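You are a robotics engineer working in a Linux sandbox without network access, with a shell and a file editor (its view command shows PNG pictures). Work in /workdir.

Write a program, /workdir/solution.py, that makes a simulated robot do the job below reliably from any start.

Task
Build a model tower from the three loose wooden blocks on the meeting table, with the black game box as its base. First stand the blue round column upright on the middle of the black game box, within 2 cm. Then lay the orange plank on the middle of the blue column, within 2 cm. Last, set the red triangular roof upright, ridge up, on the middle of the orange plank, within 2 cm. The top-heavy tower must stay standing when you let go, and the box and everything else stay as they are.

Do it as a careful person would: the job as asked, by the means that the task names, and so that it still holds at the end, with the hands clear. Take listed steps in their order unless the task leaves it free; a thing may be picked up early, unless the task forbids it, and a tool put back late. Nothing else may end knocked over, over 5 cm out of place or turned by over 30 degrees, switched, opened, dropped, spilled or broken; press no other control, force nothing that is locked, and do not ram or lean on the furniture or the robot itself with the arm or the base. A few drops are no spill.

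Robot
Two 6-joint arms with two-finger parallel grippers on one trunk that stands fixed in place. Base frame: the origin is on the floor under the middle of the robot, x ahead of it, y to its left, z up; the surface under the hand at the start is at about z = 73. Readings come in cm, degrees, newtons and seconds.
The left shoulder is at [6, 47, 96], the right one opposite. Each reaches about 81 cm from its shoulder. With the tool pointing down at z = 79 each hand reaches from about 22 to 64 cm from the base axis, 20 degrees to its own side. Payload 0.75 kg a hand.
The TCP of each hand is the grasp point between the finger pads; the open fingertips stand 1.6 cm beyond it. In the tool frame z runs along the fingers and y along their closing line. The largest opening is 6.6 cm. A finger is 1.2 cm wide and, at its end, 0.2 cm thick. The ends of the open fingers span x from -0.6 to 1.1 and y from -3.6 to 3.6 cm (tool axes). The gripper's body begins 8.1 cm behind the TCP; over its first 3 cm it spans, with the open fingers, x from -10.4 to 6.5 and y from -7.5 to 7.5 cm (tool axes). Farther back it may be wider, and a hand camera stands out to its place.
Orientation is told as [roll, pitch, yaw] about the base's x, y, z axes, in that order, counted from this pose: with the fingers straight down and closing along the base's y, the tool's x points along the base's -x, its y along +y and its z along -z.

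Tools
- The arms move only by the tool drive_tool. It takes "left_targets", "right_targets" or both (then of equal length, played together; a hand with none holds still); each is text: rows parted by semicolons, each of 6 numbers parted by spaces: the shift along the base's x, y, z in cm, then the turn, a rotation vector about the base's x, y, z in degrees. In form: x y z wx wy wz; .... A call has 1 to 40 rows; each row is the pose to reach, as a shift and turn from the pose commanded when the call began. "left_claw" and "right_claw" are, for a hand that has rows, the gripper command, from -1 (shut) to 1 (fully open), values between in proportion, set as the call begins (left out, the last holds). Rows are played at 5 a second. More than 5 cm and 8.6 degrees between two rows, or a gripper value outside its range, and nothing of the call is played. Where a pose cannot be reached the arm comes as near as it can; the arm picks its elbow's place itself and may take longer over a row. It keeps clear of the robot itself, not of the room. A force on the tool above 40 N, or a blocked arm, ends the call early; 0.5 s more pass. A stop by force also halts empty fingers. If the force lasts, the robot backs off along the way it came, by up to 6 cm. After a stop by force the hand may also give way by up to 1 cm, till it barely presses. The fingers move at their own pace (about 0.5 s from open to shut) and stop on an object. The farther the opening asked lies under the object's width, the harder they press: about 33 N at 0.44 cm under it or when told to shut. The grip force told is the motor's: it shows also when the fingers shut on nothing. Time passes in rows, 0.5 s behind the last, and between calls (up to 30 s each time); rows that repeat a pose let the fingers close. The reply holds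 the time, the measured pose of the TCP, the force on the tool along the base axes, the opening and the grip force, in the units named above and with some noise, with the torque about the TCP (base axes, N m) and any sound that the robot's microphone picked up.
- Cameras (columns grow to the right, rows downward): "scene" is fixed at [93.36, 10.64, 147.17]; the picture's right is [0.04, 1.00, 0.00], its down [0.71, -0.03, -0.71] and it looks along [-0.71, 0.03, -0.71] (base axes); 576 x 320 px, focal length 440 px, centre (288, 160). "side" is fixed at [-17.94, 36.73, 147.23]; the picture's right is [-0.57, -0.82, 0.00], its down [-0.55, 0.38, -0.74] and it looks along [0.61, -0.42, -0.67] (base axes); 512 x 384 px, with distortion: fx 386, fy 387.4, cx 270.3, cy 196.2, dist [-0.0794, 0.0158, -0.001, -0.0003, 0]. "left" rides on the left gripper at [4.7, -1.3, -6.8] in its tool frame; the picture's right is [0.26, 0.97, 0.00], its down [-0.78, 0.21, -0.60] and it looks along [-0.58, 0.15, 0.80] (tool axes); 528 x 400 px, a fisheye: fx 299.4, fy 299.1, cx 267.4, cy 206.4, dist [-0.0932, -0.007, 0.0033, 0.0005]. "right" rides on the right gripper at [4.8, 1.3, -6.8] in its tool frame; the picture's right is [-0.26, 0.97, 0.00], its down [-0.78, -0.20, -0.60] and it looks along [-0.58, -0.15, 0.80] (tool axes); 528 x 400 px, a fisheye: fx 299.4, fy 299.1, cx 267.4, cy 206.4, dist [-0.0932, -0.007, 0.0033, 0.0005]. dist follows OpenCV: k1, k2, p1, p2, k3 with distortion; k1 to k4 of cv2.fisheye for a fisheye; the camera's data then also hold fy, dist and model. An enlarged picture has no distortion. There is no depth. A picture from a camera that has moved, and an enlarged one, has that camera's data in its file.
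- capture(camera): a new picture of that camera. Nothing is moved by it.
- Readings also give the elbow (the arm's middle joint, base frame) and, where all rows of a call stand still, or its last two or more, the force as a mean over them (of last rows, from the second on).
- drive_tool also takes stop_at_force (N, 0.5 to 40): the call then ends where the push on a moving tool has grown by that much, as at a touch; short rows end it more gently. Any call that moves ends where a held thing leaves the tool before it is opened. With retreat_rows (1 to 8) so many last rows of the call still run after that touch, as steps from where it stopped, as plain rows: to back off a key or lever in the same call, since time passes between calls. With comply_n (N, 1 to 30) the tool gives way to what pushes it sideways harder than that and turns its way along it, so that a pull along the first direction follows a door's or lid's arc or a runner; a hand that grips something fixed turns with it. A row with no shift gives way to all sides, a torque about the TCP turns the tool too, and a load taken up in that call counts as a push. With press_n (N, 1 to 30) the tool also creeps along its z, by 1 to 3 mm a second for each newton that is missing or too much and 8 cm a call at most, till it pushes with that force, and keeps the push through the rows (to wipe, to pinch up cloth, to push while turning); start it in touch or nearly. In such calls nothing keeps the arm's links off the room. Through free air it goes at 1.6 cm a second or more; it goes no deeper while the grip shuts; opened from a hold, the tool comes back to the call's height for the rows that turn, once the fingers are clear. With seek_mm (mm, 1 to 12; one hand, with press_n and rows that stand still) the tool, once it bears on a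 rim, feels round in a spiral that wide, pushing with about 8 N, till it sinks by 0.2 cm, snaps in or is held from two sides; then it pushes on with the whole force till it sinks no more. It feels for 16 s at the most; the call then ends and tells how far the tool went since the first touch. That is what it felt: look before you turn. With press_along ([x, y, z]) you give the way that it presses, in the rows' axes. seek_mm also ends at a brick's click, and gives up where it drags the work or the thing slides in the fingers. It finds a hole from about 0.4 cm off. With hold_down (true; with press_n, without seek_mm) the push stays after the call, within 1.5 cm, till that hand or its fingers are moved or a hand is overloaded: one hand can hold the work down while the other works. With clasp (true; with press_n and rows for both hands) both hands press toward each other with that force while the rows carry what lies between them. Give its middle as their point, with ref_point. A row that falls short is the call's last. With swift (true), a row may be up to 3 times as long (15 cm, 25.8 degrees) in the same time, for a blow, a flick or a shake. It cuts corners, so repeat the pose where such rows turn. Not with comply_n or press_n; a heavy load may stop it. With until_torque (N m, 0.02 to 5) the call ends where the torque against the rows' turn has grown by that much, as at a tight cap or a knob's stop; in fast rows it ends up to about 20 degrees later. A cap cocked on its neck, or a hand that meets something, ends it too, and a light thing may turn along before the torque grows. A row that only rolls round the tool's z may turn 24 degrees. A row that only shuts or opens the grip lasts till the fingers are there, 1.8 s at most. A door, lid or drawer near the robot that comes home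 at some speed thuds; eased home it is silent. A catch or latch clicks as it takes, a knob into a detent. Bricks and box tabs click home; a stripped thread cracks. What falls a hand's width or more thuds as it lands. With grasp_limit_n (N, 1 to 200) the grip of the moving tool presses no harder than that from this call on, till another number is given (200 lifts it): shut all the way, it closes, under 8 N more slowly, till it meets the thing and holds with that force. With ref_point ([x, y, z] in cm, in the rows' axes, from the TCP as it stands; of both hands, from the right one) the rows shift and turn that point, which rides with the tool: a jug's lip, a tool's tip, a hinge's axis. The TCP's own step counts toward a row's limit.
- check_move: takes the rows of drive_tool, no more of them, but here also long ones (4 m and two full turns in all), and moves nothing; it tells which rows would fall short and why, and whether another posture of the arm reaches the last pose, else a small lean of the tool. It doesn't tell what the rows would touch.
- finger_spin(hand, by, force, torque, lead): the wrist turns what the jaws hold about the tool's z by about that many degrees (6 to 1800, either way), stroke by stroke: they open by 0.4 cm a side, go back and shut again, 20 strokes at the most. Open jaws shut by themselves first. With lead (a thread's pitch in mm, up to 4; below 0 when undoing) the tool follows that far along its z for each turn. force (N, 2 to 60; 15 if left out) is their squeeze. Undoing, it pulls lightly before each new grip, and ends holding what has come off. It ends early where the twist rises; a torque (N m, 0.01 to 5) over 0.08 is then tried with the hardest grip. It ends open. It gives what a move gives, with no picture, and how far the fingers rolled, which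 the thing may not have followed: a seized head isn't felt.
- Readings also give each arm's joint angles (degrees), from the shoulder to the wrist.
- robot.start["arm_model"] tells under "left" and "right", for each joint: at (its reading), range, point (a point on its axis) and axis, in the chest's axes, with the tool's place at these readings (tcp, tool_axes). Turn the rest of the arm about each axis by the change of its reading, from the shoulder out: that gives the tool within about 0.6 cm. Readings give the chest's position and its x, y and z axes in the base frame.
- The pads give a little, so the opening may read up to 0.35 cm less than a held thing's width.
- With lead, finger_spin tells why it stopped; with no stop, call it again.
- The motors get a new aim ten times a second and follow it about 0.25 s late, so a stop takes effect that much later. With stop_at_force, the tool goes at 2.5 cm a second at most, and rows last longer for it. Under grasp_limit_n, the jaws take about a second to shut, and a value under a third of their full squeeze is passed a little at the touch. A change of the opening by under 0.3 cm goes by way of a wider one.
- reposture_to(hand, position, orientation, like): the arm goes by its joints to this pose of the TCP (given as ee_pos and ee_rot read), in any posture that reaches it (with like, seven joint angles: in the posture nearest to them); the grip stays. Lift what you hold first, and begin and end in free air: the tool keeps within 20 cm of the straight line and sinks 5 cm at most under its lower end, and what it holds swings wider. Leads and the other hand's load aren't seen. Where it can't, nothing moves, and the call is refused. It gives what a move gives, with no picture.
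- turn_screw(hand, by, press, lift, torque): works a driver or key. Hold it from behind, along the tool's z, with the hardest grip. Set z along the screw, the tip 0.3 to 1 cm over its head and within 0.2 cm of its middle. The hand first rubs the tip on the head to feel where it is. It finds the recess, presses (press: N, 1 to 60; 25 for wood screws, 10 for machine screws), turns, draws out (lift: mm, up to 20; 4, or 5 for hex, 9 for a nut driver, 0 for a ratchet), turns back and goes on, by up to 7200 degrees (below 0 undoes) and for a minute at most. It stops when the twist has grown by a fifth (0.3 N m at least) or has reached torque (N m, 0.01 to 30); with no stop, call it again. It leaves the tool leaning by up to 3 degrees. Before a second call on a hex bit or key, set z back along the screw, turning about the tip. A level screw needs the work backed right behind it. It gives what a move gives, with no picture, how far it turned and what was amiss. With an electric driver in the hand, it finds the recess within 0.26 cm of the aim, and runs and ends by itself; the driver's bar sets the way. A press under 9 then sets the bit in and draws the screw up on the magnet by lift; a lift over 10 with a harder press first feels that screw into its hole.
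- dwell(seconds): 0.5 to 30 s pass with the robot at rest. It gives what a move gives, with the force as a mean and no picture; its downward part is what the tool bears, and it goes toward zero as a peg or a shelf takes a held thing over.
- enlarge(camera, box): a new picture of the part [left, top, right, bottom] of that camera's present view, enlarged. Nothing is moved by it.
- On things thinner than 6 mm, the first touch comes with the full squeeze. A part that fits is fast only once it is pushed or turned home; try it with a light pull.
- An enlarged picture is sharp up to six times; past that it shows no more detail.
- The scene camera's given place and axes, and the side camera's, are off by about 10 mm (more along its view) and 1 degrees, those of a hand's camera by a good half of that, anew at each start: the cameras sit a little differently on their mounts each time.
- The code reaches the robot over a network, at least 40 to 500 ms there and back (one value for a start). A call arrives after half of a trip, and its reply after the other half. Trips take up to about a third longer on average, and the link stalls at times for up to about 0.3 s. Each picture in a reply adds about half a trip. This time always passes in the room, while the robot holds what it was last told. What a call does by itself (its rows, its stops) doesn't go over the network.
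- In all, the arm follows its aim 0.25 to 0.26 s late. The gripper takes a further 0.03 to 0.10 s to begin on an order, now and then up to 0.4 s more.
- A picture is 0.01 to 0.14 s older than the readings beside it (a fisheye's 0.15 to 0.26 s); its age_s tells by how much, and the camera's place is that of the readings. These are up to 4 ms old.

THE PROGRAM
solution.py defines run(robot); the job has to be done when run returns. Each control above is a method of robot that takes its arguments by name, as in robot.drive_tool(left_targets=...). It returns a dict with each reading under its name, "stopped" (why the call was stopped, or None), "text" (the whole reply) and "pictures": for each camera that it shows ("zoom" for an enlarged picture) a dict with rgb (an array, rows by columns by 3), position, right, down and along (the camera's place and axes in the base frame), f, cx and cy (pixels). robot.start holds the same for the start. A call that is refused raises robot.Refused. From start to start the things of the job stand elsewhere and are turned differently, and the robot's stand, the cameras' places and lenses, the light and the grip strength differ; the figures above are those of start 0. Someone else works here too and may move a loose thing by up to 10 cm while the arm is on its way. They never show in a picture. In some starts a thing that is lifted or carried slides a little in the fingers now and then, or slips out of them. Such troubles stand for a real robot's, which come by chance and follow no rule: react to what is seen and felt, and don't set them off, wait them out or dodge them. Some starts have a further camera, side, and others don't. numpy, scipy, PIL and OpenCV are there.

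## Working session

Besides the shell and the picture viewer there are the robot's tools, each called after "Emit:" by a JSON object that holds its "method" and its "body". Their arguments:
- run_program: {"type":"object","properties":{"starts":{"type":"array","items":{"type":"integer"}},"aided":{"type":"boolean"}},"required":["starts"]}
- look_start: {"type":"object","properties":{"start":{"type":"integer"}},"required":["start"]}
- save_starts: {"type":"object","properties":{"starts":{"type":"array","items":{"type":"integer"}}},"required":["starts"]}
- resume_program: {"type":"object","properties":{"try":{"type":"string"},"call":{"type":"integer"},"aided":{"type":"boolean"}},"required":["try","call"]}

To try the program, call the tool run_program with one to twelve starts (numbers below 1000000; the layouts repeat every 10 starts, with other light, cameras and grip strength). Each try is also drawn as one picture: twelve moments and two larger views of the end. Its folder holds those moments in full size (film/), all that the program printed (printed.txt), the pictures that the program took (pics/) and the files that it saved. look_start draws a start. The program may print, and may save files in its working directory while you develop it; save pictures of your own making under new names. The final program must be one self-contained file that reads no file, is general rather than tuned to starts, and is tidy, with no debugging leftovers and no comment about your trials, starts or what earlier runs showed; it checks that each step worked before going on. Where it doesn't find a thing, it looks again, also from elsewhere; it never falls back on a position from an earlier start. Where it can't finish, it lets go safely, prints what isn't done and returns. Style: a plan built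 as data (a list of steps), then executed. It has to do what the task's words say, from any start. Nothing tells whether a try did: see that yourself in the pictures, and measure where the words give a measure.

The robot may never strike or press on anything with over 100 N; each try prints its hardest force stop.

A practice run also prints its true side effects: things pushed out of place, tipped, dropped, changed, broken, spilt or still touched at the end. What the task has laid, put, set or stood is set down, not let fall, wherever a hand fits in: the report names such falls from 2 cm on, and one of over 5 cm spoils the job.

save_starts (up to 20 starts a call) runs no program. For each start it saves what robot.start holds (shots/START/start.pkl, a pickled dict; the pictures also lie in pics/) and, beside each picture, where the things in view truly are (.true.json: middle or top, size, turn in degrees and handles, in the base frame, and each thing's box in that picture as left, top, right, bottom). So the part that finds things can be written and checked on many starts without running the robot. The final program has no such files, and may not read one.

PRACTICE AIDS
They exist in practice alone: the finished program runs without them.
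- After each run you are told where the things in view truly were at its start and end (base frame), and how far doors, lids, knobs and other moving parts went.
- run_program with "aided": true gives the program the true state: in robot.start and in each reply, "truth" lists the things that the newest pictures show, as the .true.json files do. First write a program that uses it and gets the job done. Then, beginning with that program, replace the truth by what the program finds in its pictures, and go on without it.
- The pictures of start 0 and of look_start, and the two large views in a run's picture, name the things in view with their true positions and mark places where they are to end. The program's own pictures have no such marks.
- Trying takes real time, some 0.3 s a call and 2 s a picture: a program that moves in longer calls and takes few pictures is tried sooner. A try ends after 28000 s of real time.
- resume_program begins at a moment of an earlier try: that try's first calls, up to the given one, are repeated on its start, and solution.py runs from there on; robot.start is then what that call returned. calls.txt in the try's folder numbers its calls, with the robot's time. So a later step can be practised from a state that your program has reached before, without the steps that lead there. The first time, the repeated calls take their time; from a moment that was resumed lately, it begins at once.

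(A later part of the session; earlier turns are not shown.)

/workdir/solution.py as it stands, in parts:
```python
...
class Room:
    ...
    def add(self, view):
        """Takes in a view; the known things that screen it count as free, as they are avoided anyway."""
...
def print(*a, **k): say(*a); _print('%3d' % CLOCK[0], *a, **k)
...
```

Emit:
{"method": "run_program", "body": {"starts": [90,91,92,93,94,95,96,97,98,99], "aided": true}}

```text
start 90: the program ran to its end; ended at 276 s after 176 calls; force stops 0; side effects: none; picture: runs/024_start90/film.png
truly, at the start (base frame, cm): toy column middle [42.4, 24.5, 75.5], turned 152.0 degrees; game box middle [44.4, 1.1, 75.0], turned 140.0 degrees; toy plank middle [49.8, 18.2, 74.0], turned -135.0 degrees; toy roof middle [26.0, -12.6, 74.7], turned -135.0 degrees; torn carton front flap middle [54.8, 61.5, 96.6], turned to 100.0 degrees (shut 0.0, open 130.0); bag of wetsuits middle [72.7, 52.0, 91.3], turned -118.0 degrees; torn carton middle [72.7, 52.0, 83.0], turned -118.0 degrees; swim fin middle [84.8, 38.9, 108.4], turned -52.0 degrees
truly, at the end (base frame, cm): toy column middle [44.5, 0.9, 79.5], turned 151.0 degrees; game box middle [44.4, 1.1, 75.0], turned 140.0 degrees; toy plank middle [44.5, 0.8, 83.0], turned 129.0 degrees; toy roof middle [44.6, 0.9, 85.7], turned 79.0 degrees; torn carton front flap middle [54.8, 61.5, 96.6], turned to 100.0 degrees (shut 0.0, open 130.0)
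truly, parts that move: torn carton front flap turns from 0 (shut) to 130 (open) degrees: 100 at the start, 100 to 100 on the way, 100 at the end
 15 Trouble: the blue column is not where it was seen.

start 91: the program ran to its end; ended at 215 s after 153 calls; force stops 0; side effects: none; picture: runs/024_start91/film.png
truly, at the start (base frame, cm): toy column middle [43.4, 6.8, 75.5], turned -172.0 degrees; game box middle [52.3, -6.1, 75.0], turned -135.0 degrees; toy plank middle [52.6, 17.1, 74.0], turned -135.0 degrees; toy roof middle [25.5, -14.7, 74.7], turned -135.0 degrees
truly, at the end (base frame, cm): toy column middle [52.3, -6.1, 79.5], turned -180.0 degrees; game box middle [52.3, -6.1, 75.0], turned -135.0 degrees; toy plank middle [52.2, -5.9, 83.0], turned 134.0 degrees; toy roof middle [52.5, -5.7, 85.7], turned 13.0 degrees; torn carton front flap middle [54.8, 61.5, 96.6], turned to 100.0 degrees (shut 0.0, open 130.0)
truly, parts that move: torn carton front flap turns from 0 (shut) to 130 (open) degrees: 100 at the start, 100 to 100 on the way, 100 at the end

start 92: the program ran to its end; ended at 351 s after 225 calls; force stops 0; side effects: none; picture: runs/024_start92/film.png
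truly, at the start (base frame, cm): toy column middle [52.5, 4.0, 75.5], turned -135.0 degrees; game box middle [49.5, -12.0, 75.0], turned 132.0 degrees; toy plank middle [55.2, 13.2, 74.0], turned -135.0 degrees; toy roof middle [28.8, -15.8, 74.7], turned -135.0 degrees
truly, at the end (base frame, cm): toy column middle [49.5, -12.1, 79.5], turned -103.0 degrees; game box middle [49.5, -12.0, 75.0], turned 132.0 degrees; toy plank middle [49.6, -12.0, 83.0], turned 111.0 degrees; toy roof middle [49.6, -12.2, 85.7], turned 101.0 degrees; torn carton front flap middle [51.2, 58.0, 96.6], turned to 100.0 degrees (shut 0.0, open 130.0)
truly, parts that move: torn carton front flap turns from 0 (shut) to 130 (open) degrees: 100 at the start, 100 to 100 on the way, 100 at the end
 50 Trouble: the orange plank is not where it was seen.

start 93: the program ran to its end; ended at 215 s after 157 calls; force stops 0; side effects: none; picture: runs/024_start93/film.png
truly, at the start (base frame, cm): toy column middle [43.9, 34.0, 75.5], turned 121.0 degrees; game box middle [51.3, 0.1, 75.0], turned -31.0 degrees; toy plank middle [59.9, 18.7, 74.0], turned -135.0 degrees; toy roof middle [25.0, -10.3, 74.7], turned -135.0 degrees; torn carton front flap middle [54.8, 61.5, 96.6], turned to 100.0 degrees (shut 0.0, open 130.0); bag of wetsuits middle [72.7, 52.0, 91.3], turned -118.0 degrees; torn carton middle [72.7, 52.0, 83.0], turned -118.0 degrees
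truly, at the end (base frame, cm): toy column middle [51.3, 0.1, 79.5], turned 8.0 degrees; game box middle [51.3, 0.1, 75.0], turned -31.0 degrees; toy plank middle [51.3, 0.3, 83.0], turned 141.0 degrees; toy roof middle [51.4, 0.2, 85.7], turned -39.0 degrees; torn carton front flap middle [54.8, 61.5, 96.6], turned to 100.0 degrees (shut 0.0, open 130.0)
truly, parts that move: torn carton front flap turns from 0 (shut) to 130 (open) degrees: 100 at the start, 100 to 100 on the way, 100 at the end

start 94: the program ran to its end; ended at 218 s after 147 calls; force stops 0; side effects: none; picture: runs/024_start94/film.png
truly, at the start (base frame, cm): toy column middle [46.4, 7.5, 75.5], turned 27.0 degrees; game box middle [42.2, -18.9, 75.0], turned 94.0 degrees; toy plank middle [67.3, -20.8, 74.0], turned 180.0 degrees; toy roof middle [24.4, -19.4, 74.7], turned 180.0 degrees
truly, at the end (base frame, cm): toy column middle [42.5, -19.0, 79.5], turned 93.0 degrees; game box middle [42.2, -18.9, 75.0], turned 94.0 degrees; toy plank middle [42.4, -18.9, 83.0], turned -176.0 degrees; toy roof middle [42.6, -18.8, 85.7], turned 2.0 degrees; game box middle [39.9, -66.8, 80.7], turned -81.0 degrees; game box middle [39.3, -64.3, 75.6], turned -77.0 degrees

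start 95: the program ran to its end; ended at 215 s after 164 calls; force stops 0; side effects: none; picture: runs/024_start95/film.png
truly, at the start (base frame, cm): toy column middle [42.2, 23.0, 75.5], turned 50.0 degrees; game box middle [36.2, 6.5, 75.0], turned 127.0 degrees; toy plank middle [55.2, 18.5, 74.0], turned -135.0 degrees; toy roof middle [25.7, -17.3, 74.7], turned -135.0 degrees; torn carton front flap middle [51.2, 58.0, 96.6], turned to 100.0 degrees (shut 0.0, open 130.0); bag of wetsuits middle [69.2, 48.5, 91.3], turned -118.0 degrees; torn carton middle [69.2, 48.5, 83.0], turned -118.0 degrees; swim fin middle [81.3, 35.3, 108.4], turned -52.0 degrees
truly, at the end (base frame, cm): toy column middle [36.6, 6.1, 79.5], turned 47.0 degrees; game box middle [36.2, 6.5, 75.0], turned 127.0 degrees; toy plank middle [36.6, 6.1, 83.0], turned 160.0 degrees; toy roof middle [36.9, 6.5, 85.7], turned 29.0 degrees; torn carton front flap middle [51.2, 58.0, 96.6], turned to 100.0 degrees (shut 0.0, open 130.0)
truly, parts that move: torn carton front flap turns from 0 (shut) to 130 (open) degrees: 100 at the start, 100 to 100 on the way, 100 at the end

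start 96: the program ran to its end; ended at 322 s after 179 calls; force stops 0; side effects: none; picture: runs/024_start96/film.png
truly, at the start (base frame, cm): toy column middle [50.3, 21.9, 75.5], turned 86.0 degrees; game box middle [51.8, -3.8, 75.0], turned -56.0 degrees; toy plank middle [63.6, 18.2, 74.0], turned -135.0 degrees; toy roof middle [29.0, -17.8, 74.7], turned -135.0 degrees; torn carton front flap middle [61.8, 54.5, 96.6], turned to 100.0 degrees (shut 0.0, open 130.0)
truly, at the end (base frame, cm): toy column middle [51.8, -3.8, 79.5], turned 3.0 degrees; game box middle [51.8, -3.8, 75.0], turned -56.0 degrees; toy plank middle [52.0, -3.9, 83.0], turned 135.0 degrees; toy roof middle [52.1, -3.9, 85.7], turned 15.0 degrees; torn carton front flap middle [61.8, 54.5, 96.6], turned to 100.0 degrees (shut 0.0, open 130.0)
truly, parts that move: torn carton front flap turns from 0 (shut) to 130 (open) degrees: 100 at the start, 100 to 100 on the way, 100 at the end
121 Trouble: the red roof is no longer between the fingers.

start 97: the program ran to its end; ended at 211 s after 159 calls; force stops 0; side effects: none; picture: runs/024_start97/film.png
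truly, at the start (base frame, cm): toy column middle [50.3, 32.6, 75.5], turned 63.0 degrees; game box middle [51.8, 4.6, 75.0], turned 14.0 degrees; toy plank middle [42.6, 33.4, 74.0], turned -135.0 degrees; toy roof middle [21.5, -3.0, 74.7], turned -135.0 degrees; torn carton front flap middle [54.8, 61.5, 96.6], turned to 100.0 degrees (shut 0.0, open 130.0)
truly, at the end (base frame, cm): toy column middle [51.5, 4.5, 79.5], turned -51.0 degrees; game box middle [51.8, 4.6, 75.0], turned 14.0 degrees; toy plank middle [51.4, 4.4, 83.0], turned 133.0 degrees; toy roof middle [51.4, 4.5, 85.7], turned -44.0 degrees; torn carton front flap middle [54.8, 61.5, 96.6], turned to 100.0 degrees (shut 0.0, open 130.0)
truly, parts that move: torn carton front flap turns from 0 (shut) to 130 (open) degrees: 100 at the start, 100 to 100 on the way, 100 at the end

start 98: the program ran to its end; ended at 264 s after 152 calls; force stops 0; side effects: none; picture: runs/024_start98/film.png
truly, at the start (base frame, cm): toy column middle [45.2, 5.9, 75.5], turned 13.0 degrees; game box middle [45.3, -14.7, 75.0], turned 72.0 degrees; toy plank middle [67.2, -14.5, 74.0], turned 180.0 degrees; toy roof middle [22.4, -20.9, 74.7], turned 180.0 degrees; game box middle [39.9, -56.8, 80.7], turned -81.0 degrees; game box middle [39.3, -54.3, 75.6], turned -77.0 degrees
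truly, at the end (base frame, cm): toy column middle [45.5, -15.1, 79.5], turned -36.0 degrees; game box middle [45.3, -14.7, 75.0], turned 72.0 degrees; toy plank middle [45.6, -15.1, 83.0], turned -167.0 degrees; toy roof middle [45.7, -15.2, 85.7], turned 13.0 degrees; game box middle [39.9, -56.8, 80.7], turned -81.0 degrees; game box middle [39.3, -54.3, 75.6], turned -77.0 degrees

start 99: the program ran to its end; ended at 219 s after 165 calls; force stops 0; side effects: none; picture: runs/024_start99/film.png
truly, at the start (base frame, cm): toy column middle [39.6, 25.6, 75.5], turned 147.0 degrees; game box middle [41.3, -9.2, 75.0], turned -135.0 degrees; toy plank middle [47.7, 14.5, 74.0], turned -135.0 degrees; toy roof middle [29.8, -31.0, 74.7], turned -135.0 degrees; torn carton front flap middle [51.2, 50.9, 96.6], turned to 100.0 degrees (shut 0.0, open 130.0); bag of wetsuits middle [69.2, 41.4, 91.3], turned -118.0 degrees; torn carton middle [69.2, 41.4, 83.0], turned -118.0 degrees
truly, at the end (base frame, cm): toy column middle [41.2, -9.0, 79.5], turned 84.0 degrees; game box middle [41.3, -9.2, 75.0], turned -135.0 degrees; toy plank middle [41.3, -9.1, 83.0], turned 126.0 degrees; toy roof middle [41.5, -9.2, 85.7], turned 125.0 degrees; torn carton front flap middle [51.2, 50.9, 96.6], turned to 100.0 degrees (shut 0.0, open 130.0)
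truly, parts that move: torn carton front flap turns from 0 (shut) to 130 (open) degrees: 100 at the start, 100 to 100 on the way, 100 at the end
 15 Trouble: the blue column is not where it was seen.
```

```bash
cd /workdir; grep -n -A32 "LEG carry red roof" runs/024_start96/dbg.txt | cut -c1-200 | head -70; grep -h "LEG" runs/024_start9?/dbg.txt | cut -c1-160
```

```text
53: 97 LEG carry red roof right cost 2.5 along 0 skew 0 [ 29.1 -17.8  74.5] yaw 45 lean -30 d 48.1 q [ 3. 78.  4. 33.] 
54- 97   route l worst 0.0 top 101
55- 98   route r worst 0.1 top 103
56-101    look r lid 65/74 65/74 65/75. roll -1.7 off [-0.5  0.5 -0.2] [ 2.7 -0.9 -0.8] sd 0.58 
57-101      inspect red roof True credit 0.91 shown 1.00 pinch [ 2.7   0.05 11.29] err [ 0.09 -0.37  0.05] tilt 0.0/0
58-109      eased, miss [ 0.11 -0.01 -0.03  0.07 -0.01 -0.07]
59-111    look r lid  roll -1.6 off [-0.5  0.6 -0.4] [ 2.9 -1.2 -0.7] sd 0.62 
60-111      inspect red roof True credit 0.73 shown 1.00 pinch [-0.34  0.09  4.46] err [ 0.19 -0.27  0.05] tilt 0.0/0
61-115      eased, miss [-0.08 -0.04  0.09 -0.2   0.16  0.23]
62-117    look r lid  roll -1.7 off [-0.5  0.5 -0.4] [ 2.9 -1.1 -0.7] sd 0.58 
63-117      inspect red roof True credit 0.84 shown 1.00 pinch [0.1  0.02 1.3 ] err [ 0.22 -0.27  0.05] tilt 0.0/0
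64-118    shut 3.9
65-120    look r lid  roll -1.5 off [-0.5  0.5 -0.4] [ 2.8 -1.3 -0.6] sd 0.53 load [0.73, 0.96] max 0.96 of 2 w 3.90 mid [0.53 0.   1.11] err [ 0.21 -0.25  0.16] tilt 1.1/0
66-120   place [51.8 -4.  85.1] yaw -176 lean -29 d 55.4 q [ -24.   55. -123.   32.]
67-120   vantage [-5.33 -9.41  0.  ]
68-120   route r worst 0.3 top 89
69-121 Trouble: the red roof is no longer between the fingers.
70-122   route r worst 0.0 top 101
71-129 survey {'me box': ([51.5, -3.7, 77.0], -56, 0), 'column': ([51.7, -3.8, 77.0], 125, 0), 'd roof': ([40.8, -15.6, 73.0], 131, 0), ' plank': ([52.0, -4.0, 82.0], -45, 0)} cpu 62
72:129 LEG carry red roof right cost 2.9 along 0 skew 0 [ 40.8 -15.6  74.5] yaw 131 lean -30 d 48.5 q [-33.  62. -56.  33.] 
73-129   route r worst 0.0 top 103
74-132    look r lid 201/204 201/204 202/204. roll -0.3 off [-1.   0.9 -0.5] [ 3.6 -0.2  1.4] sd 0.26 
75-132      inspect red roof True credit 0.91 shown 1.00 pinch [ 3.29  0.16 10.99] err [-0.05 -0.02  0.05] tilt 0.0/0
76-140      eased, miss [ 0.01  0.03  0.06 -0.13  0.38 -0.01]
77-142    look r lid 137/145 137/145 138/145. roll -0.2 off [-1.   0.9 -0.6] [ 3.5 -0.1  1.4] sd 0.24 
78-142      inspect red roof True credit 0.83 shown 1.00 pinch [0.18 0.1  4.33] err [-0.05 -0.06  0.05] tilt 0.0/0
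79-145      eased, miss [-0.06  0.04  0.02 -0.1   0.26  0.03]
80-147    look r lid 50/58 50/58 50/56. roll -0.3 off [-1.1  0.8 -0.5] [3.3 0.1 1.2] sd 0.29 
81-147      inspect red roof True credit 0.83 shown 1.00 pinch [ 0.01 -0.03  1.47] err [-0.05 -0.12  0.05] tilt 0.0/0
82-148    shut 3.88
83-150    look r lid 53/70 53/70 52/70. roll -0.4 off [-1.2  0.8 -0.4] [3.2 0.3 1.1] sd 0.26 load [0.8, 0.83] max 0.85 of 7 w 3.88 mid [ 0.19 -0.04  1.41] err [ 0.02 -0.15 -0.12] tilt 0.4/0
84-150   place [52.  -4.  85.5] yaw -165 lean -30 d 54.1 q [ -21.   48. -135.   35.]
85-150   vantage [ -3.52 -10.23   0.  ]
86-150   route r worst 0.5 top 90
87-153    look r lid 151/159 151/159 155/162. roll 0.1 off [-0.8  0.7  0.3] [ 3.1 -1.6  1.4] sd 0.26 load [0.85, 0.98] max 0.98 of 2 w 3.88 mid [0.18 0.   1.23] err [-0.03 -0.19 -0.12] tilt 2.0/3
88-153      inspect orange plank True credit 0.87 shown 1.00 pinch [  4.92 -10.03   7.9 ] err [ 0.08 -0.03 -0.  ] tilt 0.0/0
89-153   route r worst 0.8 top 90
90-156    look r lid 105/106 105/106 104/105. roll -0.2 off [-0.8  0.7  0.4] [ 3.2 -1.3  1.5] sd 0.31 load [0.93, 0.97] max 0.97 of 2 w 3.88 mid [ 0.06 -0.01  1.47] err [-0.04 -0.14  0.07] tilt 0.9/2
91-161      eased, miss [ 0.02  0.09  0.63  0.24 -0.22 -0.04]
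92-163    look r lid 105/111 105/111 104/113. roll -0.1 off [-0.9  0.8  0.4] [ 3.2 -1.4  1.5] sd 0.26 load [0.98, 0.98] max 0.98 of 2 w 3.88 mid [ 0.06 -0.01  1.46] err [-0.03 -0.12  0.08] tilt 0.3/1
93-168    touch_down True gap 0.71 moved [ 0.07  0.12 -0.7   0.5  -0.59  0.21]
94-172    look r lid 242/246 242/246 243/247. roll -0.1 off [-0.8  0.7  0.4] [ 3.2 -1.3  1.4] sd 0.29 
95-172      inspect red roof True credit 0.91 shown 1.00 pinch [2.64 0.26 8.45] err [ 0.01 -0.13  0.05] tilt 0.0/0
96-172   PUT [0.23, 0.29, 0.14]
97-172   route r worst 0.6 top 101
98-179 survey {'me box': ([51.5, -3.7, 77.0], -56, 0), 'column': ([51.7, -3.8, 77.0], 125, 0), ' plank': ([52.0, -4.0, 82.0], -45, 0), 'd roof': ([51.8, -3.9, 84.0], -165, 0)} cpu 68
99-179 cpu 68 extra pics None
  0 LEG carry blue column left cost 0.2 along 0 skew 0 [42.9 24.8 75.6] yaw -80 lean 22 d 38.4 q [-38.  32.  90.  50.] 
 22 LEG carry blue column left cost 0.2 along 0 skew 0 [48.7 25.2 75.6] yaw -60 lean 22 d 41.7 q [-31.  28.  64.  46.] 
 66 LEG carry orange plank left cost 1.1 along 0 skew 0 [50.3 18.5 74.1] yaw 45 lean 15 d 51.8 q [ 18.  57. -93.  30.] 
117 LEG carry red roof right cost 3.1 along 0 skew 0 [ 26.  -12.3  74.4] yaw 43 lean -23 d 48.2 q [ 5. 72. 11. 35.] 
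  0 LEG carry blue column right cost 0.7 along 0 skew 0 [43.2  6.9 75.7] yaw 30 lean 38 d 54.5 q [-36.  32.  57.  22.] 
 41 LEG carry orange plank left cost 4.9 along 0 skew 0 [52.3 17.1 74.2] yaw 44 lean 37 d 54.0 q [  42.   65. -111.   22.] 
 89 LEG carry red roof right cost 3.2 along 0 skew 0 [ 25.3 -14.6  74.4] yaw 42 lean -23 d 45.9 q [ 6. 68. 11. 38.] 
  0 LEG carry blue column right cost 6.1 along 0 skew 0 [52.9  4.6 75.7] yaw 40 lean 38 d 57.4 q [-11.  31.  17.  15.] 
 46 LEG carry orange plank left cost 8.8 along 0 skew -12 [55.4 13.7 74.1] yaw 35 lean 23 d 57.3 q [ 24.  65. -86.  17.] RELAY [30.  6.]
 57 LEG swing orange plank left cost 9.7 along 3 skew -55 [57.9  8.3 74.3] yaw -5 lean 38 d 54.6 q [ 42.  35. -68.  21.] RELAY [66.23 14.26]
108 LEG carry orange plank left cost 8.1 along 0 skew -12 [66.3 14.1 74.2] yaw -2 lean 53 d 55.0 q [ 72.  28. -93.  16.] 
112 LEG carry orange plank left cost 11.9 along 0 skew -32 [67.3 11.3 74.2] yaw -13 lean 53 d 56.0 q [ 65.  20. -78.  13.] 
162 LEG carry red roof right cost 0.9 along 0 skew 0 [ 29.5 -15.8  74.4] yaw 46 lean -15 d 44.9 q [ 2. 61.  5. 41.] 
  0 LEG carry blue column left cost 0.7 along 0 skew 0 [43.7 35.4 75.3] yaw 70 lean 30 d 40.3 q [  38.   52. -129.   45.] 
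 47 LEG carry orange plank left cost 4.7 along 0 skew -12 [60.  19.7 74.2] yaw 34 lean 30 d 56.2 q [ 33.  58. -86.  18.] 
 96 LEG carry red roof left cost 1.3 along 0 skew 0 [25.2 -9.2 74.5] yaw -135 lean 37 d 55.3 q [-43.  59.  98.  19.] 
  0 LEG carry blue column right cost 1.5 along 0 skew 0 [46.1  7.7 75.7] yaw 40 lean 38 d 55.8 q [-21.  29.  32.  19.] 
 47 LEG carry orange plank right cost 1.5 along 0 skew 0 [ 66.8 -20.7  74.2] yaw -1 lean 37 d 55.2 q [-35.  32.  55.  19.] 
 90 LEG carry red roof right cost 1.0 along 0 skew 0 [ 23.9 -19.   74.4] yaw -178 lean 23 d 38.2 q [  20.   54. -148.   48.] 
  0 LEG carry blue column left cost 0.0 along 0 skew 0 [41.7 23.  75.5] yaw 0 lean 0 d 43.4 q [ -0.  46. -34.  45.] 
 48 LEG carry orange plank left cost 0.9 along 0 skew 0 [54.8 18.6 74.1] yaw 46 lean 22 d 55.2 q [ 25.  63. -95.  22.] 
104 LEG carry red roof right cost 3.0 along 0 skew 0 [ 25.3 -17.7  74.4] yaw 43 lean -22 d 43.4 q [ 5. 65.  8. 41.] 
  0 LEG carry blue column left cost 1.5 along 0 skew 0 [49.9 21.9 75.7] yaw 40 lean 38 d 47.8 q [  48.   55. -115.   34.] 
 43 LEG carry orange plank left cost 6.8 along 0 skew -32 [63.7 18.1 74.2] yaw 14 lean 38 d 55.8 q [ 42.  44. -75.  18.] 
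 97 LEG carry red roof right cost 2.5 along 0 skew 0 [ 29.1 -17.8  74.5] yaw 45 lean -30 d 48.1 q [ 3. 78.  4. 33.] 
129 LEG carry red roof right cost 2.9 along 0 skew 0 [ 40.8 -15.6  74.5] yaw 131 lean -30 d 48.5 q [-33.  62. -56.  33.] 
  0 LEG carry blue column left cost 0.7 along 0 skew 0 [49.6 31.3 75.3] yaw -80 lean -30 d 52.7 q [23. 79. 41. 27.] 
 46 LEG carry orange plank left cost 1.5 along 0 skew 0 [41.9 32.  74.1] yaw 47 lean 23 d 37.0 q [  39.   37. -113.   49.] 
100 LEG carry red roof left cost 7.1 along 0 skew -32 [20.5 -3.9 74.5] yaw -167 lean 37 d 55.2 q [-37.  76. 120.  20.] 
  0 LEG carry blue column right cost 1.3 along 0 skew 0 [45.2  6.3 75.7] yaw 50 lean 30 d 55.9 q [-4. 36.  7. 21.] 
 47 LEG carry orange plank right cost 5.9 along 0 skew 22 [ 67.1 -14.3  74.2] yaw 21 lean 38 d 57.1 q [-11.  29.  17.  15.] 
 95 LEG carry red roof right cost 1.0 along 0 skew 0 [ 21.9 -20.2  74.4] yaw 176 lean 22 d 35.4 q [  23.   49. -146.   51.] 
  0 LEG carry blue column left cost 1.1 along 0 skew 0 [39.6 25.9 75.7] yaw 50 lean 38 d 40.1 q [  47.   55. -134.   44.] 
 22 LEG carry blue column left cost 1.1 along 0 skew 0 [40.3 16.2 75.7] yaw 20 lean 38 d 41.8 q [  56.   46. -121.   42.] 
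 66 LEG carry orange plank left cost 3.6 along 0 skew 0 [47.9 14.9 74.2] yaw 47 lean 30 d 52.8 q [  34.   64. -112.   26.] 
111 LEG carry red roof right cost 0.2 along 0 skew 0 [ 30.6 -31.   74.4] yaw 45 lean -15 d 35.1 q [-3. 48. -7. 52.] 
```

```bash
cd /workdir; ./mk.sh final; awk 'length > 110 {print FILENAME": "FNR": "length}' solution.py; python -m pyflakes solution.py 2>&1 | head; python - <<'E'
import ast,re,collections
src=open('solution.py').read()
t=ast.parse(src)
names=set()
for n in ast.walk(t):
    if isinstance(n,(ast.FunctionDef,ast.ClassDef)): names.add(n.name)
    if isinstance(n,ast.Assign):
        for x in n.targets:
            for y in ast.walk(x):
                if isinstance(y,ast.Name): names.add(y.id)
                if isinstance(y,ast.Attribute): names.add(y.attr)
    if isinstance(n,(ast.Import,ast.ImportFrom)):
        for a in n.names: names.add(a.asname or a.name)
c=collections.Counter(re.findall(r'\w+',src))
print([n for n in names if c[n]<2])
E
cat src/p1_geom.py
```

```text
1794 solution.py
python3.13: No module named pyflakes
[]
"""Builds a tower on the black game box: blue column, orange plank, red roof.

The arms' readings are a few degrees off, so every grasp and every set-down is steered by the
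hand's own camera: the known shapes of the blocks and the print on the box's lid are fitted to
its pictures, which gives the true pose of the hand against the work.

Lengths are in cm, angles in degrees, poses are 4 x 4 matrices in the base frame.
"""
from collections import Counter
from contextlib import suppress
from copy import copy
from dataclasses import dataclass, replace
from itertools import product

import cv2
import numpy as np
from scipy.linalg import block_diag
from scipy.ndimage import (binary_fill_holes, distance_transform_edt, gaussian_filter, gaussian_filter1d,
                           map_coordinates)
from scipy.spatial import ConvexHull
from scipy.spatial.transform import Rotation

TABLE_Z = 73.0
BOX_SIZE = np.array([28.0, 19.0, 4.0])
LID_Z = TABLE_Z + BOX_SIZE[2]
WORK_MIDDLE = np.array([45.0, 0.0])
UP = np.array([0.0, 0.0, 1.0])
FINGERS_DOWN = np.diag([-1.0, 1.0, -1.0])
FIRM = (1e-3,) * 6                      # the slack of a pose that is taken as known


class Trouble(Exception):
    """A step did not work out; the message tells what was seen or felt."""

    most_repeats = 5                    # how often the same may happen before the job is given up


class Dropped(Trouble):
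    """A block has left the fingers at some place."""

    most_repeats = 12

    def __init__(self, block, place):
        super().__init__(f"the {block.name} is no longer between the fingers")
        self.block, self.place = block, place


class Blocked(Trouble):
    """A hand has been stopped in some pose."""

    def __init__(self, hand, reason):
        super().__init__(f"the {hand.side} arm was stopped: {reason}")
        self.tool = hand.pose


class Hopeless(Trouble):
    """A trouble that no further try would get round."""

    most_repeats = 1


# ---------------------------------------------------------------- geometry

def rot(vector):
    return Rotation.from_rotvec(vector, degrees=True).as_matrix()


def turn_of(matrix):
    return Rotation.from_matrix(matrix).as_rotvec(degrees=True)


def pose(position=(0, 0, 0), axes=np.eye(3)):
    """One pose, or a stack of them."""
    stack = np.broadcast_shapes(np.shape(position)[:-1], np.shape(axes)[:-2])
    result = np.tile(np.eye(4), stack + (1, 1))
    result[..., :3, :3], result[..., :3, 3] = axes, position
    return result


def inverse(frame):
    return np.linalg.inv(frame)


def apply(frame, points):
    """Points of a frame in the base frame; with a stack of frames, for each of them."""
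    points = np.asarray(points, float)
    origin = frame[..., None, :3, 3] if frame.ndim > 2 and points.ndim > 1 else frame[..., :3, 3]
    return points @ np.swapaxes(frame[..., :3, :3], -1, -2) + origin


def moved(frame, step):
    """The frame shifted by step[:3] and turned about its own origin by step[3:]."""
    step = np.pad(np.asarray(step, float), (0, 6 - len(step)))
    return pose(frame[..., :3, 3] + step[:3], rot(step[3:]) @ frame[..., :3, :3])


def step_between(start, end):
    return np.r_[end[:3, 3] - start[:3, 3], turn_of(end[:3, :3] @ start[:3, :3].T)]


def doubt_of(slack):
    """The covariance of a pose that may be off by about this shift and turn."""
    return np.diag(np.square(slack))


def norm(vectors):
    return np.linalg.norm(vectors, axis=-1)


def unit(vectors):
    return vectors / np.maximum(norm(vectors), 1e-9)[..., None]


def wrap(angle, period=360.0):
    return (angle + period / 2) % period - period / 2


def bearing(vector):
    return np.degrees(np.arctan2(vector[..., 1], vector[..., 0]))


def angle_about(axis, start, end):
    return np.degrees(np.arctan2(np.sum(np.cross(start, end) * axis, -1), np.sum(start * end, -1)))


def tilt_of(direction):
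    return np.degrees(np.arccos(np.clip(direction[..., 2], -1, 1)))


def along_line(start, end, spacing, trim=0.0):
    """Evenly spread points of a segment, and its direction at each of them."""
    start, end = np.asarray(start, float), np.asarray(end, float)
    length, direction = norm(end - start), unit(end - start)
    count = max(1, round((length - 2 * trim) / spacing))
    marks = trim + (np.arange(count) + 0.5) / count * (length - 2 * trim)
    return start + marks[:, None] * direction, np.tile(direction, (count, 1))


# ---------------------------------------------------------------- pictures

class View:
    """A picture and its camera, which sits at `mount` on a `carrier` (a hand, or itself)."""

    def __init__(self, picture, carrier, doubt=doubt_of(FIRM), mount=np.eye(4)):
        self.rgb = cv2.GaussianBlur(picture["rgb"].astype(np.float32), (0, 0), 0.7)
        self.size = np.array(self.rgb.shape[1::-1])
        self.focal = np.array([picture["f"], picture.get("fy", picture["f"])], float)
        self.centre = np.array([picture["cx"], picture["cy"]]) - 0.5
        self.dist = np.asarray(picture.get("dist", np.zeros(5)), float)
        self.fisheye = picture.get("model") == "fisheye"
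        self.carrier, self.doubt, self.mount = carrier, doubt, mount
        self.dark_rim = np.zeros(self.rgb.shape[:2], bool)
        if self.fisheye:
            rows, columns = np.indices(self.dark_rim.shape)
            self.dark_rim = np.hypot(columns - self.centre[0], rows - self.centre[1]) > 0.93 * self.focal[0]
        self.fingers = np.zeros_like(self.dark_rim)     # pixels that show the camera's own fingers
        self.opening = 0.0                              # their gap, in which they hide nothing
        self.held = None                                # a block in the carrier, with its pose there
        self.screens = {}                               # poses of the blocks that may hide others

    @property
    def camera(self):
        return self.carrier @ self.mount

    def pixels(self, points):
        """Where points of the base frame fall; those out of the lens's field land far outside."""
        local = apply(inverse(self.camera), points)
        radius = np.maximum(norm(local[..., :2]), 1e-9)
        angle = np.arctan2(radius, local[..., 2])
        if self.fisheye:
            flat = local[..., :2] * (self._fisheye_radius(np.minimum(angle, 1.7)) / radius)[..., None]
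        else:
            flat = local[..., :2] * (np.tan(np.minimum(angle, 1.1)) / radius)[..., None]
            flat = self._distorted(flat)
        return flat * self.focal + self.centre

    def rays(self, pixels):
        """Directions in the base frame that the pixels look along."""
        seen = (np.asarray(pixels, float) - self.centre) / self.focal
        if self.fisheye:
            radius = np.maximum(norm(seen), 1e-9)
            angle = radius.copy()
            for _ in range(12):
                angle = np.minimum(angle + radius - self._fisheye_radius(angle), 1.5)
            flat = seen * (np.tan(angle) / radius)[..., None]
        else:
            flat = seen
            for _ in range(8):
                flat = flat + seen - self._distorted(flat)
        local = np.concatenate([flat, np.ones_like(flat[..., :1])], axis=-1)
        return unit(local) @ self.camera[:3, :3].T

    def on_level(self, pixels, height):
        """The points at that height which the pixels show."""
        rays, eye = self.rays(pixels), self.camera[:3, 3]
        return eye + rays * ((height - eye[2]) / np.minimum(rays[..., 2], -1e-3))[..., None]

    def shows(self, pixels, points=None):
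        """Whether the pixels, which are to show these points, lie in the picture and are not covered."""
        inside = np.all((pixels >= 1) & (pixels <= self.size - 2), axis=-1)
        column, row = np.moveaxis(np.clip(pixels + 0.5, 0, self.size - 1).astype(int), -1, 0)
        covered = self.fingers[row, column]
        if points is not None:
            covered = covered & (abs(apply(inverse(self.carrier), points)[..., 1]) > self.opening / 2 + 0.4)
        return inside & ~covered & ~self.dark_rim[row, column]

    def sees(self, points, shape=None):
        """Whether no known thing, other than their own shape, stands before the points."""
        clear = np.ones(points.shape[:-1], bool)
        held = {self.held[0]: self.carrier @ self.held[1]} if self.held else {}
        for block, frame in {**self.screens, **held}.items():
            if block is not shape:
                clear &= ~block.covers(frame, self.camera[:3, 3], points)
        return clear

    def scale(self, points):
        """Pixels per cm at these points."""
        return self.focal[0] / norm(points - self.camera[:3, 3])

    def play(self, point):
        """By how many pixels a point may be off, given the doubt about the camera's place."""
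        shift, turn = np.sqrt(np.diag(self.doubt).reshape(2, 3).mean(1))
        return shift * self.scale(point) + np.radians(turn) * self.focal[0]

    def sample(self, pixels, image=None):
        image = self.rgb if image is None else image
        where = [pixels[..., 1], pixels[..., 0]]
        if image.ndim == 2:
            return map_coordinates(image, where, order=1, mode="nearest")
        return np.stack([self.sample(pixels, image[..., c]) for c in range(image.shape[2])], -1)

    def _fisheye_radius(self, angle):
        return angle * np.polyval([*self.dist[3::-1], 1.0], angle ** 2)

    def _distorted(self, flat):
        k1, k2, p1, p2, k3 = self.dist
        x, y = flat[..., 0], flat[..., 1]
        r2 = x * x + y * y
        gain = np.polyval([k3, k2, k1, 1.0], r2)
        return np.stack([x * gain + 2 * p1 * x * y + p2 * (r2 + 2 * x * x),
                         y * gain + p1 * (r2 + 2 * y * y) + 2 * p2 * x * y], -1)


def told_pose(picture):
    axes = np.column_stack([picture["right"], picture["down"], picture["along"]])
    return pose(picture["position"], Rotation.from_matrix(axes).as_matrix())
```

```bash
cd /workdir; cp solution.py final_v6_backup.txt; md5sum solution.py; grep -c "truth\|pickle\|open(" solution.py
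```

```text
868a7bc453e7685494850d1fc6626ea0  solution.py
0
```

Emit:
{"method": "run_program", "body": {"starts": [110,111,112,113,114,115,116,117,118,119]}}

```text
start 110: the program ran to its end; ended at 277 s after 168 calls; force stops 0; side effects: none; picture: runs/025_start110/film.png
truly, at the start (base frame, cm): toy column middle [42.4, 24.5, 75.5], turned 152.0 degrees; game box middle [44.4, 1.1, 75.0], turned 140.0 degrees; toy plank middle [49.8, 18.2, 74.0], turned -135.0 degrees; toy roof middle [26.0, -12.6, 74.7], turned -135.0 degrees; torn carton front flap middle [54.8, 61.5, 96.6], turned to 100.0 degrees (shut 0.0, open 130.0)
truly, at the end (base frame, cm): toy column middle [44.4, 1.0, 79.5], turned 160.0 degrees; game box middle [44.4, 1.1, 75.0], turned 139.0 degrees; toy plank middle [44.4, 1.3, 83.0], turned 140.0 degrees; toy roof middle [44.4, 1.3, 85.7], turned -131.0 degrees; torn carton front flap middle [54.8, 61.5, 96.6], turned to 100.0 degrees (shut 0.0, open 130.0)
truly, parts that move: torn carton front flap turns from 0 (shut) to 130 (open) degrees: 100 at the start, 100 to 100 on the way, 100 at the end
Trouble: the red roof is not where it was seen.

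start 111: the program ran to its end; ended at 208 s after 156 calls; force stops 0; side effects: none; picture: runs/025_start111/film.png
truly, at the start (base frame, cm): toy column middle [43.4, 6.8, 75.5], turned -172.0 degrees; game box middle [52.3, -6.1, 75.0], turned -135.0 degrees; toy plank middle [52.6, 17.1, 74.0], turned -135.0 degrees; toy roof middle [25.5, -14.7, 74.7], turned -135.0 degrees
truly, at the end (base frame, cm): toy column middle [52.5, -5.9, 79.5], turned 175.0 degrees; game box middle [52.3, -6.1, 75.0], turned -135.0 degrees; toy plank middle [52.5, -5.8, 83.0], turned 134.0 degrees; toy roof middle [52.8, -5.6, 85.7], turned 17.0 degrees; torn carton front flap middle [54.8, 61.5, 96.6], turned to 100.0 degrees (shut 0.0, open 130.0)
truly, parts that move: torn carton front flap turns from 0 (shut) to 130 (open) degrees: 100 at the start, 100 to 100 on the way, 100 at the end

start 112: the program ran to its end; ended at 254 s after 161 calls; force stops 0; side effects: none; picture: runs/025_start112/film.png
truly, at the start (base frame, cm): toy column middle [52.5, 4.0, 75.5], turned -135.0 degrees; game box middle [49.5, -12.0, 75.0], turned 132.0 degrees; toy plank middle [55.2, 13.2, 74.0], turned -135.0 degrees; toy roof middle [28.8, -15.8, 74.7], turned -135.0 degrees
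truly, at the end (base frame, cm): toy column middle [44.9, -7.0, 79.5], turned -93.0 degrees; game box middle [44.7, -6.9, 75.0], turned 132.0 degrees; toy plank middle [44.7, -6.8, 83.0], turned 132.0 degrees; toy roof middle [44.8, -6.8, 85.7], turned 111.0 degrees; torn carton front flap middle [51.2, 58.0, 96.6], turned to 100.0 degrees (shut 0.0, open 130.0)
truly, parts that move: torn carton front flap turns from 0 (shut) to 130 (open) degrees: 100 at the start, 100 to 100 on the way, 100 at the end
The box has been moved.
Trouble: the blue column could not be brought onto its place.

start 113: the program ran to its end; ended at 262 s after 179 calls; force stops 0; side effects: none; picture: runs/025_start113/film.png
truly, at the start (base frame, cm): toy column middle [43.9, 34.0, 75.5], turned 121.0 degrees; game box middle [51.3, 0.2, 75.0], turned -31.0 degrees; toy plank middle [59.9, 18.7, 74.0], turned -135.0 degrees; toy roof middle [25.0, -10.2, 74.7], turned -135.0 degrees; torn carton front flap middle [54.7, 61.5, 96.6], turned to 100.0 degrees (shut 0.0, open 130.0); bag of wetsuits middle [72.7, 52.0, 91.3], turned -118.0 degrees; torn carton middle [72.7, 52.0, 83.0], turned -118.0 degrees
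truly, at the end (base frame, cm): toy column middle [51.1, 0.1, 79.5], turned 19.0 degrees; game box middle [51.3, 0.1, 75.0], turned -31.0 degrees; toy plank middle [51.2, 0.0, 83.0], turned 138.0 degrees; toy roof middle [51.4, 0.2, 85.7], turned -42.0 degrees; torn carton front flap middle [54.7, 61.5, 96.6], turned to 100.0 degrees (shut 0.0, open 130.0)
truly, parts that move: torn carton front flap turns from 0 (shut) to 130 (open) degrees: 100 at the start, 100 to 100 on the way, 100 at the end
Trouble: the orange plank is no longer between the fingers.

start 114: the program ran to its end; ended at 226 s after 163 calls; force stops 0; side effects: none; picture: runs/025_start114/film.png
truly, at the start (base frame, cm): toy column middle [46.4, 7.5, 75.5], turned 27.0 degrees; game box middle [42.2, -18.9, 75.0], turned 94.0 degrees; toy plank middle [67.3, -20.8, 74.0], turned 180.0 degrees; toy roof middle [24.4, -19.4, 74.7], turned 180.0 degrees; game box middle [39.9, -66.8, 80.7], turned -81.0 degrees; game box middle [39.3, -64.3, 75.6], turned -77.0 degrees
truly, at the end (base frame, cm): toy column middle [42.4, -19.2, 79.5], turned -39.0 degrees; game box middle [42.2, -18.9, 75.0], turned 94.0 degrees; toy plank middle [42.3, -19.1, 83.0], turned 164.0 degrees; toy roof middle [42.4, -19.2, 85.7], turned 164.0 degrees; game box middle [39.9, -66.8, 80.7], turned -81.0 degrees; game box middle [39.3, -64.3, 75.6], turned -77.0 degrees
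Trouble: the red roof is not where it was seen.

start 115: the program ran to its end; ended at 203 s after 144 calls; force stops 0; side effects: none; picture: runs/025_start115/film.png
truly, at the start (base frame, cm): toy column middle [42.2, 23.0, 75.5], turned 50.0 degrees; game box middle [36.2, 6.5, 75.0], turned 127.0 degrees; toy plank middle [55.2, 18.5, 74.0], turned -135.0 degrees; toy roof middle [25.7, -17.3, 74.7], turned -135.0 degrees; torn carton front flap middle [51.2, 58.0, 96.6], turned to 100.0 degrees (shut 0.0, open 130.0); bag of wetsuits middle [69.2, 48.5, 91.3], turned -118.0 degrees; torn carton middle [69.2, 48.5, 83.0], turned -118.0 degrees
truly, at the end (base frame, cm): toy column middle [36.1, 6.3, 79.5], turned 48.0 degrees; game box middle [36.2, 6.5, 75.0], turned 127.0 degrees; toy plank middle [36.1, 6.4, 83.0], turned 157.0 degrees; toy roof middle [36.2, 6.2, 85.7], turned 27.0 degrees; torn carton front flap middle [51.2, 58.0, 96.6], turned to 100.0 degrees (shut 0.0, open 130.0)
truly, parts that move: torn carton front flap turns from 0 (shut) to 130 (open) degrees: 100 at the start, 100 to 100 on the way, 100 at the end

start 116: the program ran to its end; ended at 260 s after 181 calls; force stops 0; side effects: none; picture: runs/025_start116/film.png
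truly, at the start (base frame, cm): toy column middle [50.3, 21.8, 75.5], turned 86.0 degrees; game box middle [51.8, -3.8, 75.0], turned -56.0 degrees; toy plank middle [63.6, 18.2, 74.0], turned -135.0 degrees; toy roof middle [29.0, -17.8, 74.7], turned -135.0 degrees; torn carton front flap middle [61.8, 54.5, 96.6], turned to 100.0 degrees (shut 0.0, open 130.0)
truly, at the end (base frame, cm): toy column middle [51.8, -3.9, 79.5], turned 3.0 degrees; game box middle [51.8, -3.8, 75.0], turned -56.0 degrees; toy plank middle [51.8, -4.1, 83.0], turned 134.0 degrees; toy roof middle [52.3, -3.9, 85.7], turned 14.0 degrees; torn carton front flap middle [61.8, 54.5, 96.6], turned to 100.0 degrees (shut 0.0, open 130.0)
truly, parts that move: torn carton front flap turns from 0 (shut) to 130 (open) degrees: 100 at the start, 100 to 100 on the way, 100 at the end
Trouble: the red roof is not where it was seen.

start 117: the program ran to its end; ended at 246 s after 162 calls; force stops 0; side effects: none; picture: runs/025_start117/film.png
truly, at the start (base frame, cm): toy column middle [50.3, 32.6, 75.5], turned 63.0 degrees; game box middle [51.8, 4.6, 75.0], turned 14.0 degrees; toy plank middle [42.6, 33.4, 74.0], turned -135.0 degrees; toy roof middle [21.5, -3.0, 74.7], turned -135.0 degrees; torn carton front flap middle [54.7, 61.5, 96.6], turned to 100.0 degrees (shut 0.0, open 130.0); bag of wetsuits middle [72.7, 52.0, 91.3], turned -118.0 degrees; torn carton middle [72.7, 52.0, 83.0], turned -118.0 degrees
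truly, at the end (base frame, cm): toy column middle [51.8, 4.6, 79.5], turned -41.0 degrees; game box middle [51.8, 4.6, 75.0], turned 14.0 degrees; toy plank middle [51.5, 4.5, 83.0], turned 132.0 degrees; toy roof middle [51.5, 4.4, 85.7], turned -65.0 degrees; torn carton front flap middle [54.7, 61.5, 96.6], turned to 100.0 degrees (shut 0.0, open 130.0)
truly, parts that move: torn carton front flap turns from 0 (shut) to 130 (open) degrees: 100 at the start, 100 to 100 on the way, 100 at the end

start 118: the program ran to its end; ended at 189 s after 147 calls; force stops 0; side effects: none; picture: runs/025_start118/film.png
truly, at the start (base frame, cm): toy column middle [45.2, 5.9, 75.5], turned 13.0 degrees; game box middle [45.3, -14.7, 75.0], turned 72.0 degrees; toy plank middle [67.2, -14.5, 74.0], turned -180.0 degrees; toy roof middle [22.4, -20.9, 74.7], turned -180.0 degrees; game box middle [39.9, -56.8, 80.7], turned -81.0 degrees; game box middle [39.3, -54.3, 75.6], turned -77.0 degrees
truly, at the end (base frame, cm): toy column middle [45.3, -14.9, 79.5], turned -56.0 degrees; game box middle [45.3, -14.7, 75.0], turned 72.0 degrees; toy plank middle [45.2, -14.8, 83.0], turned 143.0 degrees; toy roof middle [45.2, -14.9, 85.7], turned -37.0 degrees; game box middle [39.9, -56.8, 80.7], turned -81.0 degrees; game box middle [39.3, -54.3, 75.6], turned -77.0 degrees

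start 119: the program ran to its end; ended at 237 s after 165 calls; force stops 0; side effects: none; picture: runs/025_start119/film.png
truly, at the start (base frame, cm): toy column middle [39.6, 25.6, 75.5], turned 147.0 degrees; game box middle [41.3, -9.2, 75.0], turned -135.0 degrees; toy plank middle [47.7, 14.5, 74.0], turned -135.0 degrees; toy roof middle [29.8, -31.0, 74.7], turned -135.0 degrees; torn carton front flap middle [51.2, 50.9, 96.6], turned to 100.0 degrees (shut 0.0, open 130.0); bag of wetsuits middle [69.2, 41.4, 91.3], turned -118.0 degrees; torn carton middle [69.2, 41.4, 83.0], turned -118.0 degrees; swim fin middle [81.3, 28.2, 108.4], turned -52.0 degrees
truly, at the end (base frame, cm): toy column middle [41.3, -9.0, 79.5], turned 51.0 degrees; game box middle [41.3, -9.2, 75.0], turned -135.0 degrees; toy plank middle [41.5, -8.9, 83.0], turned 124.0 degrees; toy roof middle [41.7, -9.0, 85.7], turned 124.0 degrees; torn carton front flap middle [51.2, 50.9, 96.6], turned to 100.0 degrees (shut 0.0, open 130.0)
truly, parts that move: torn carton front flap turns from 0 (shut) to 130 (open) degrees: 100 at the start, 100 to 100 on the way, 100 at the end
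```

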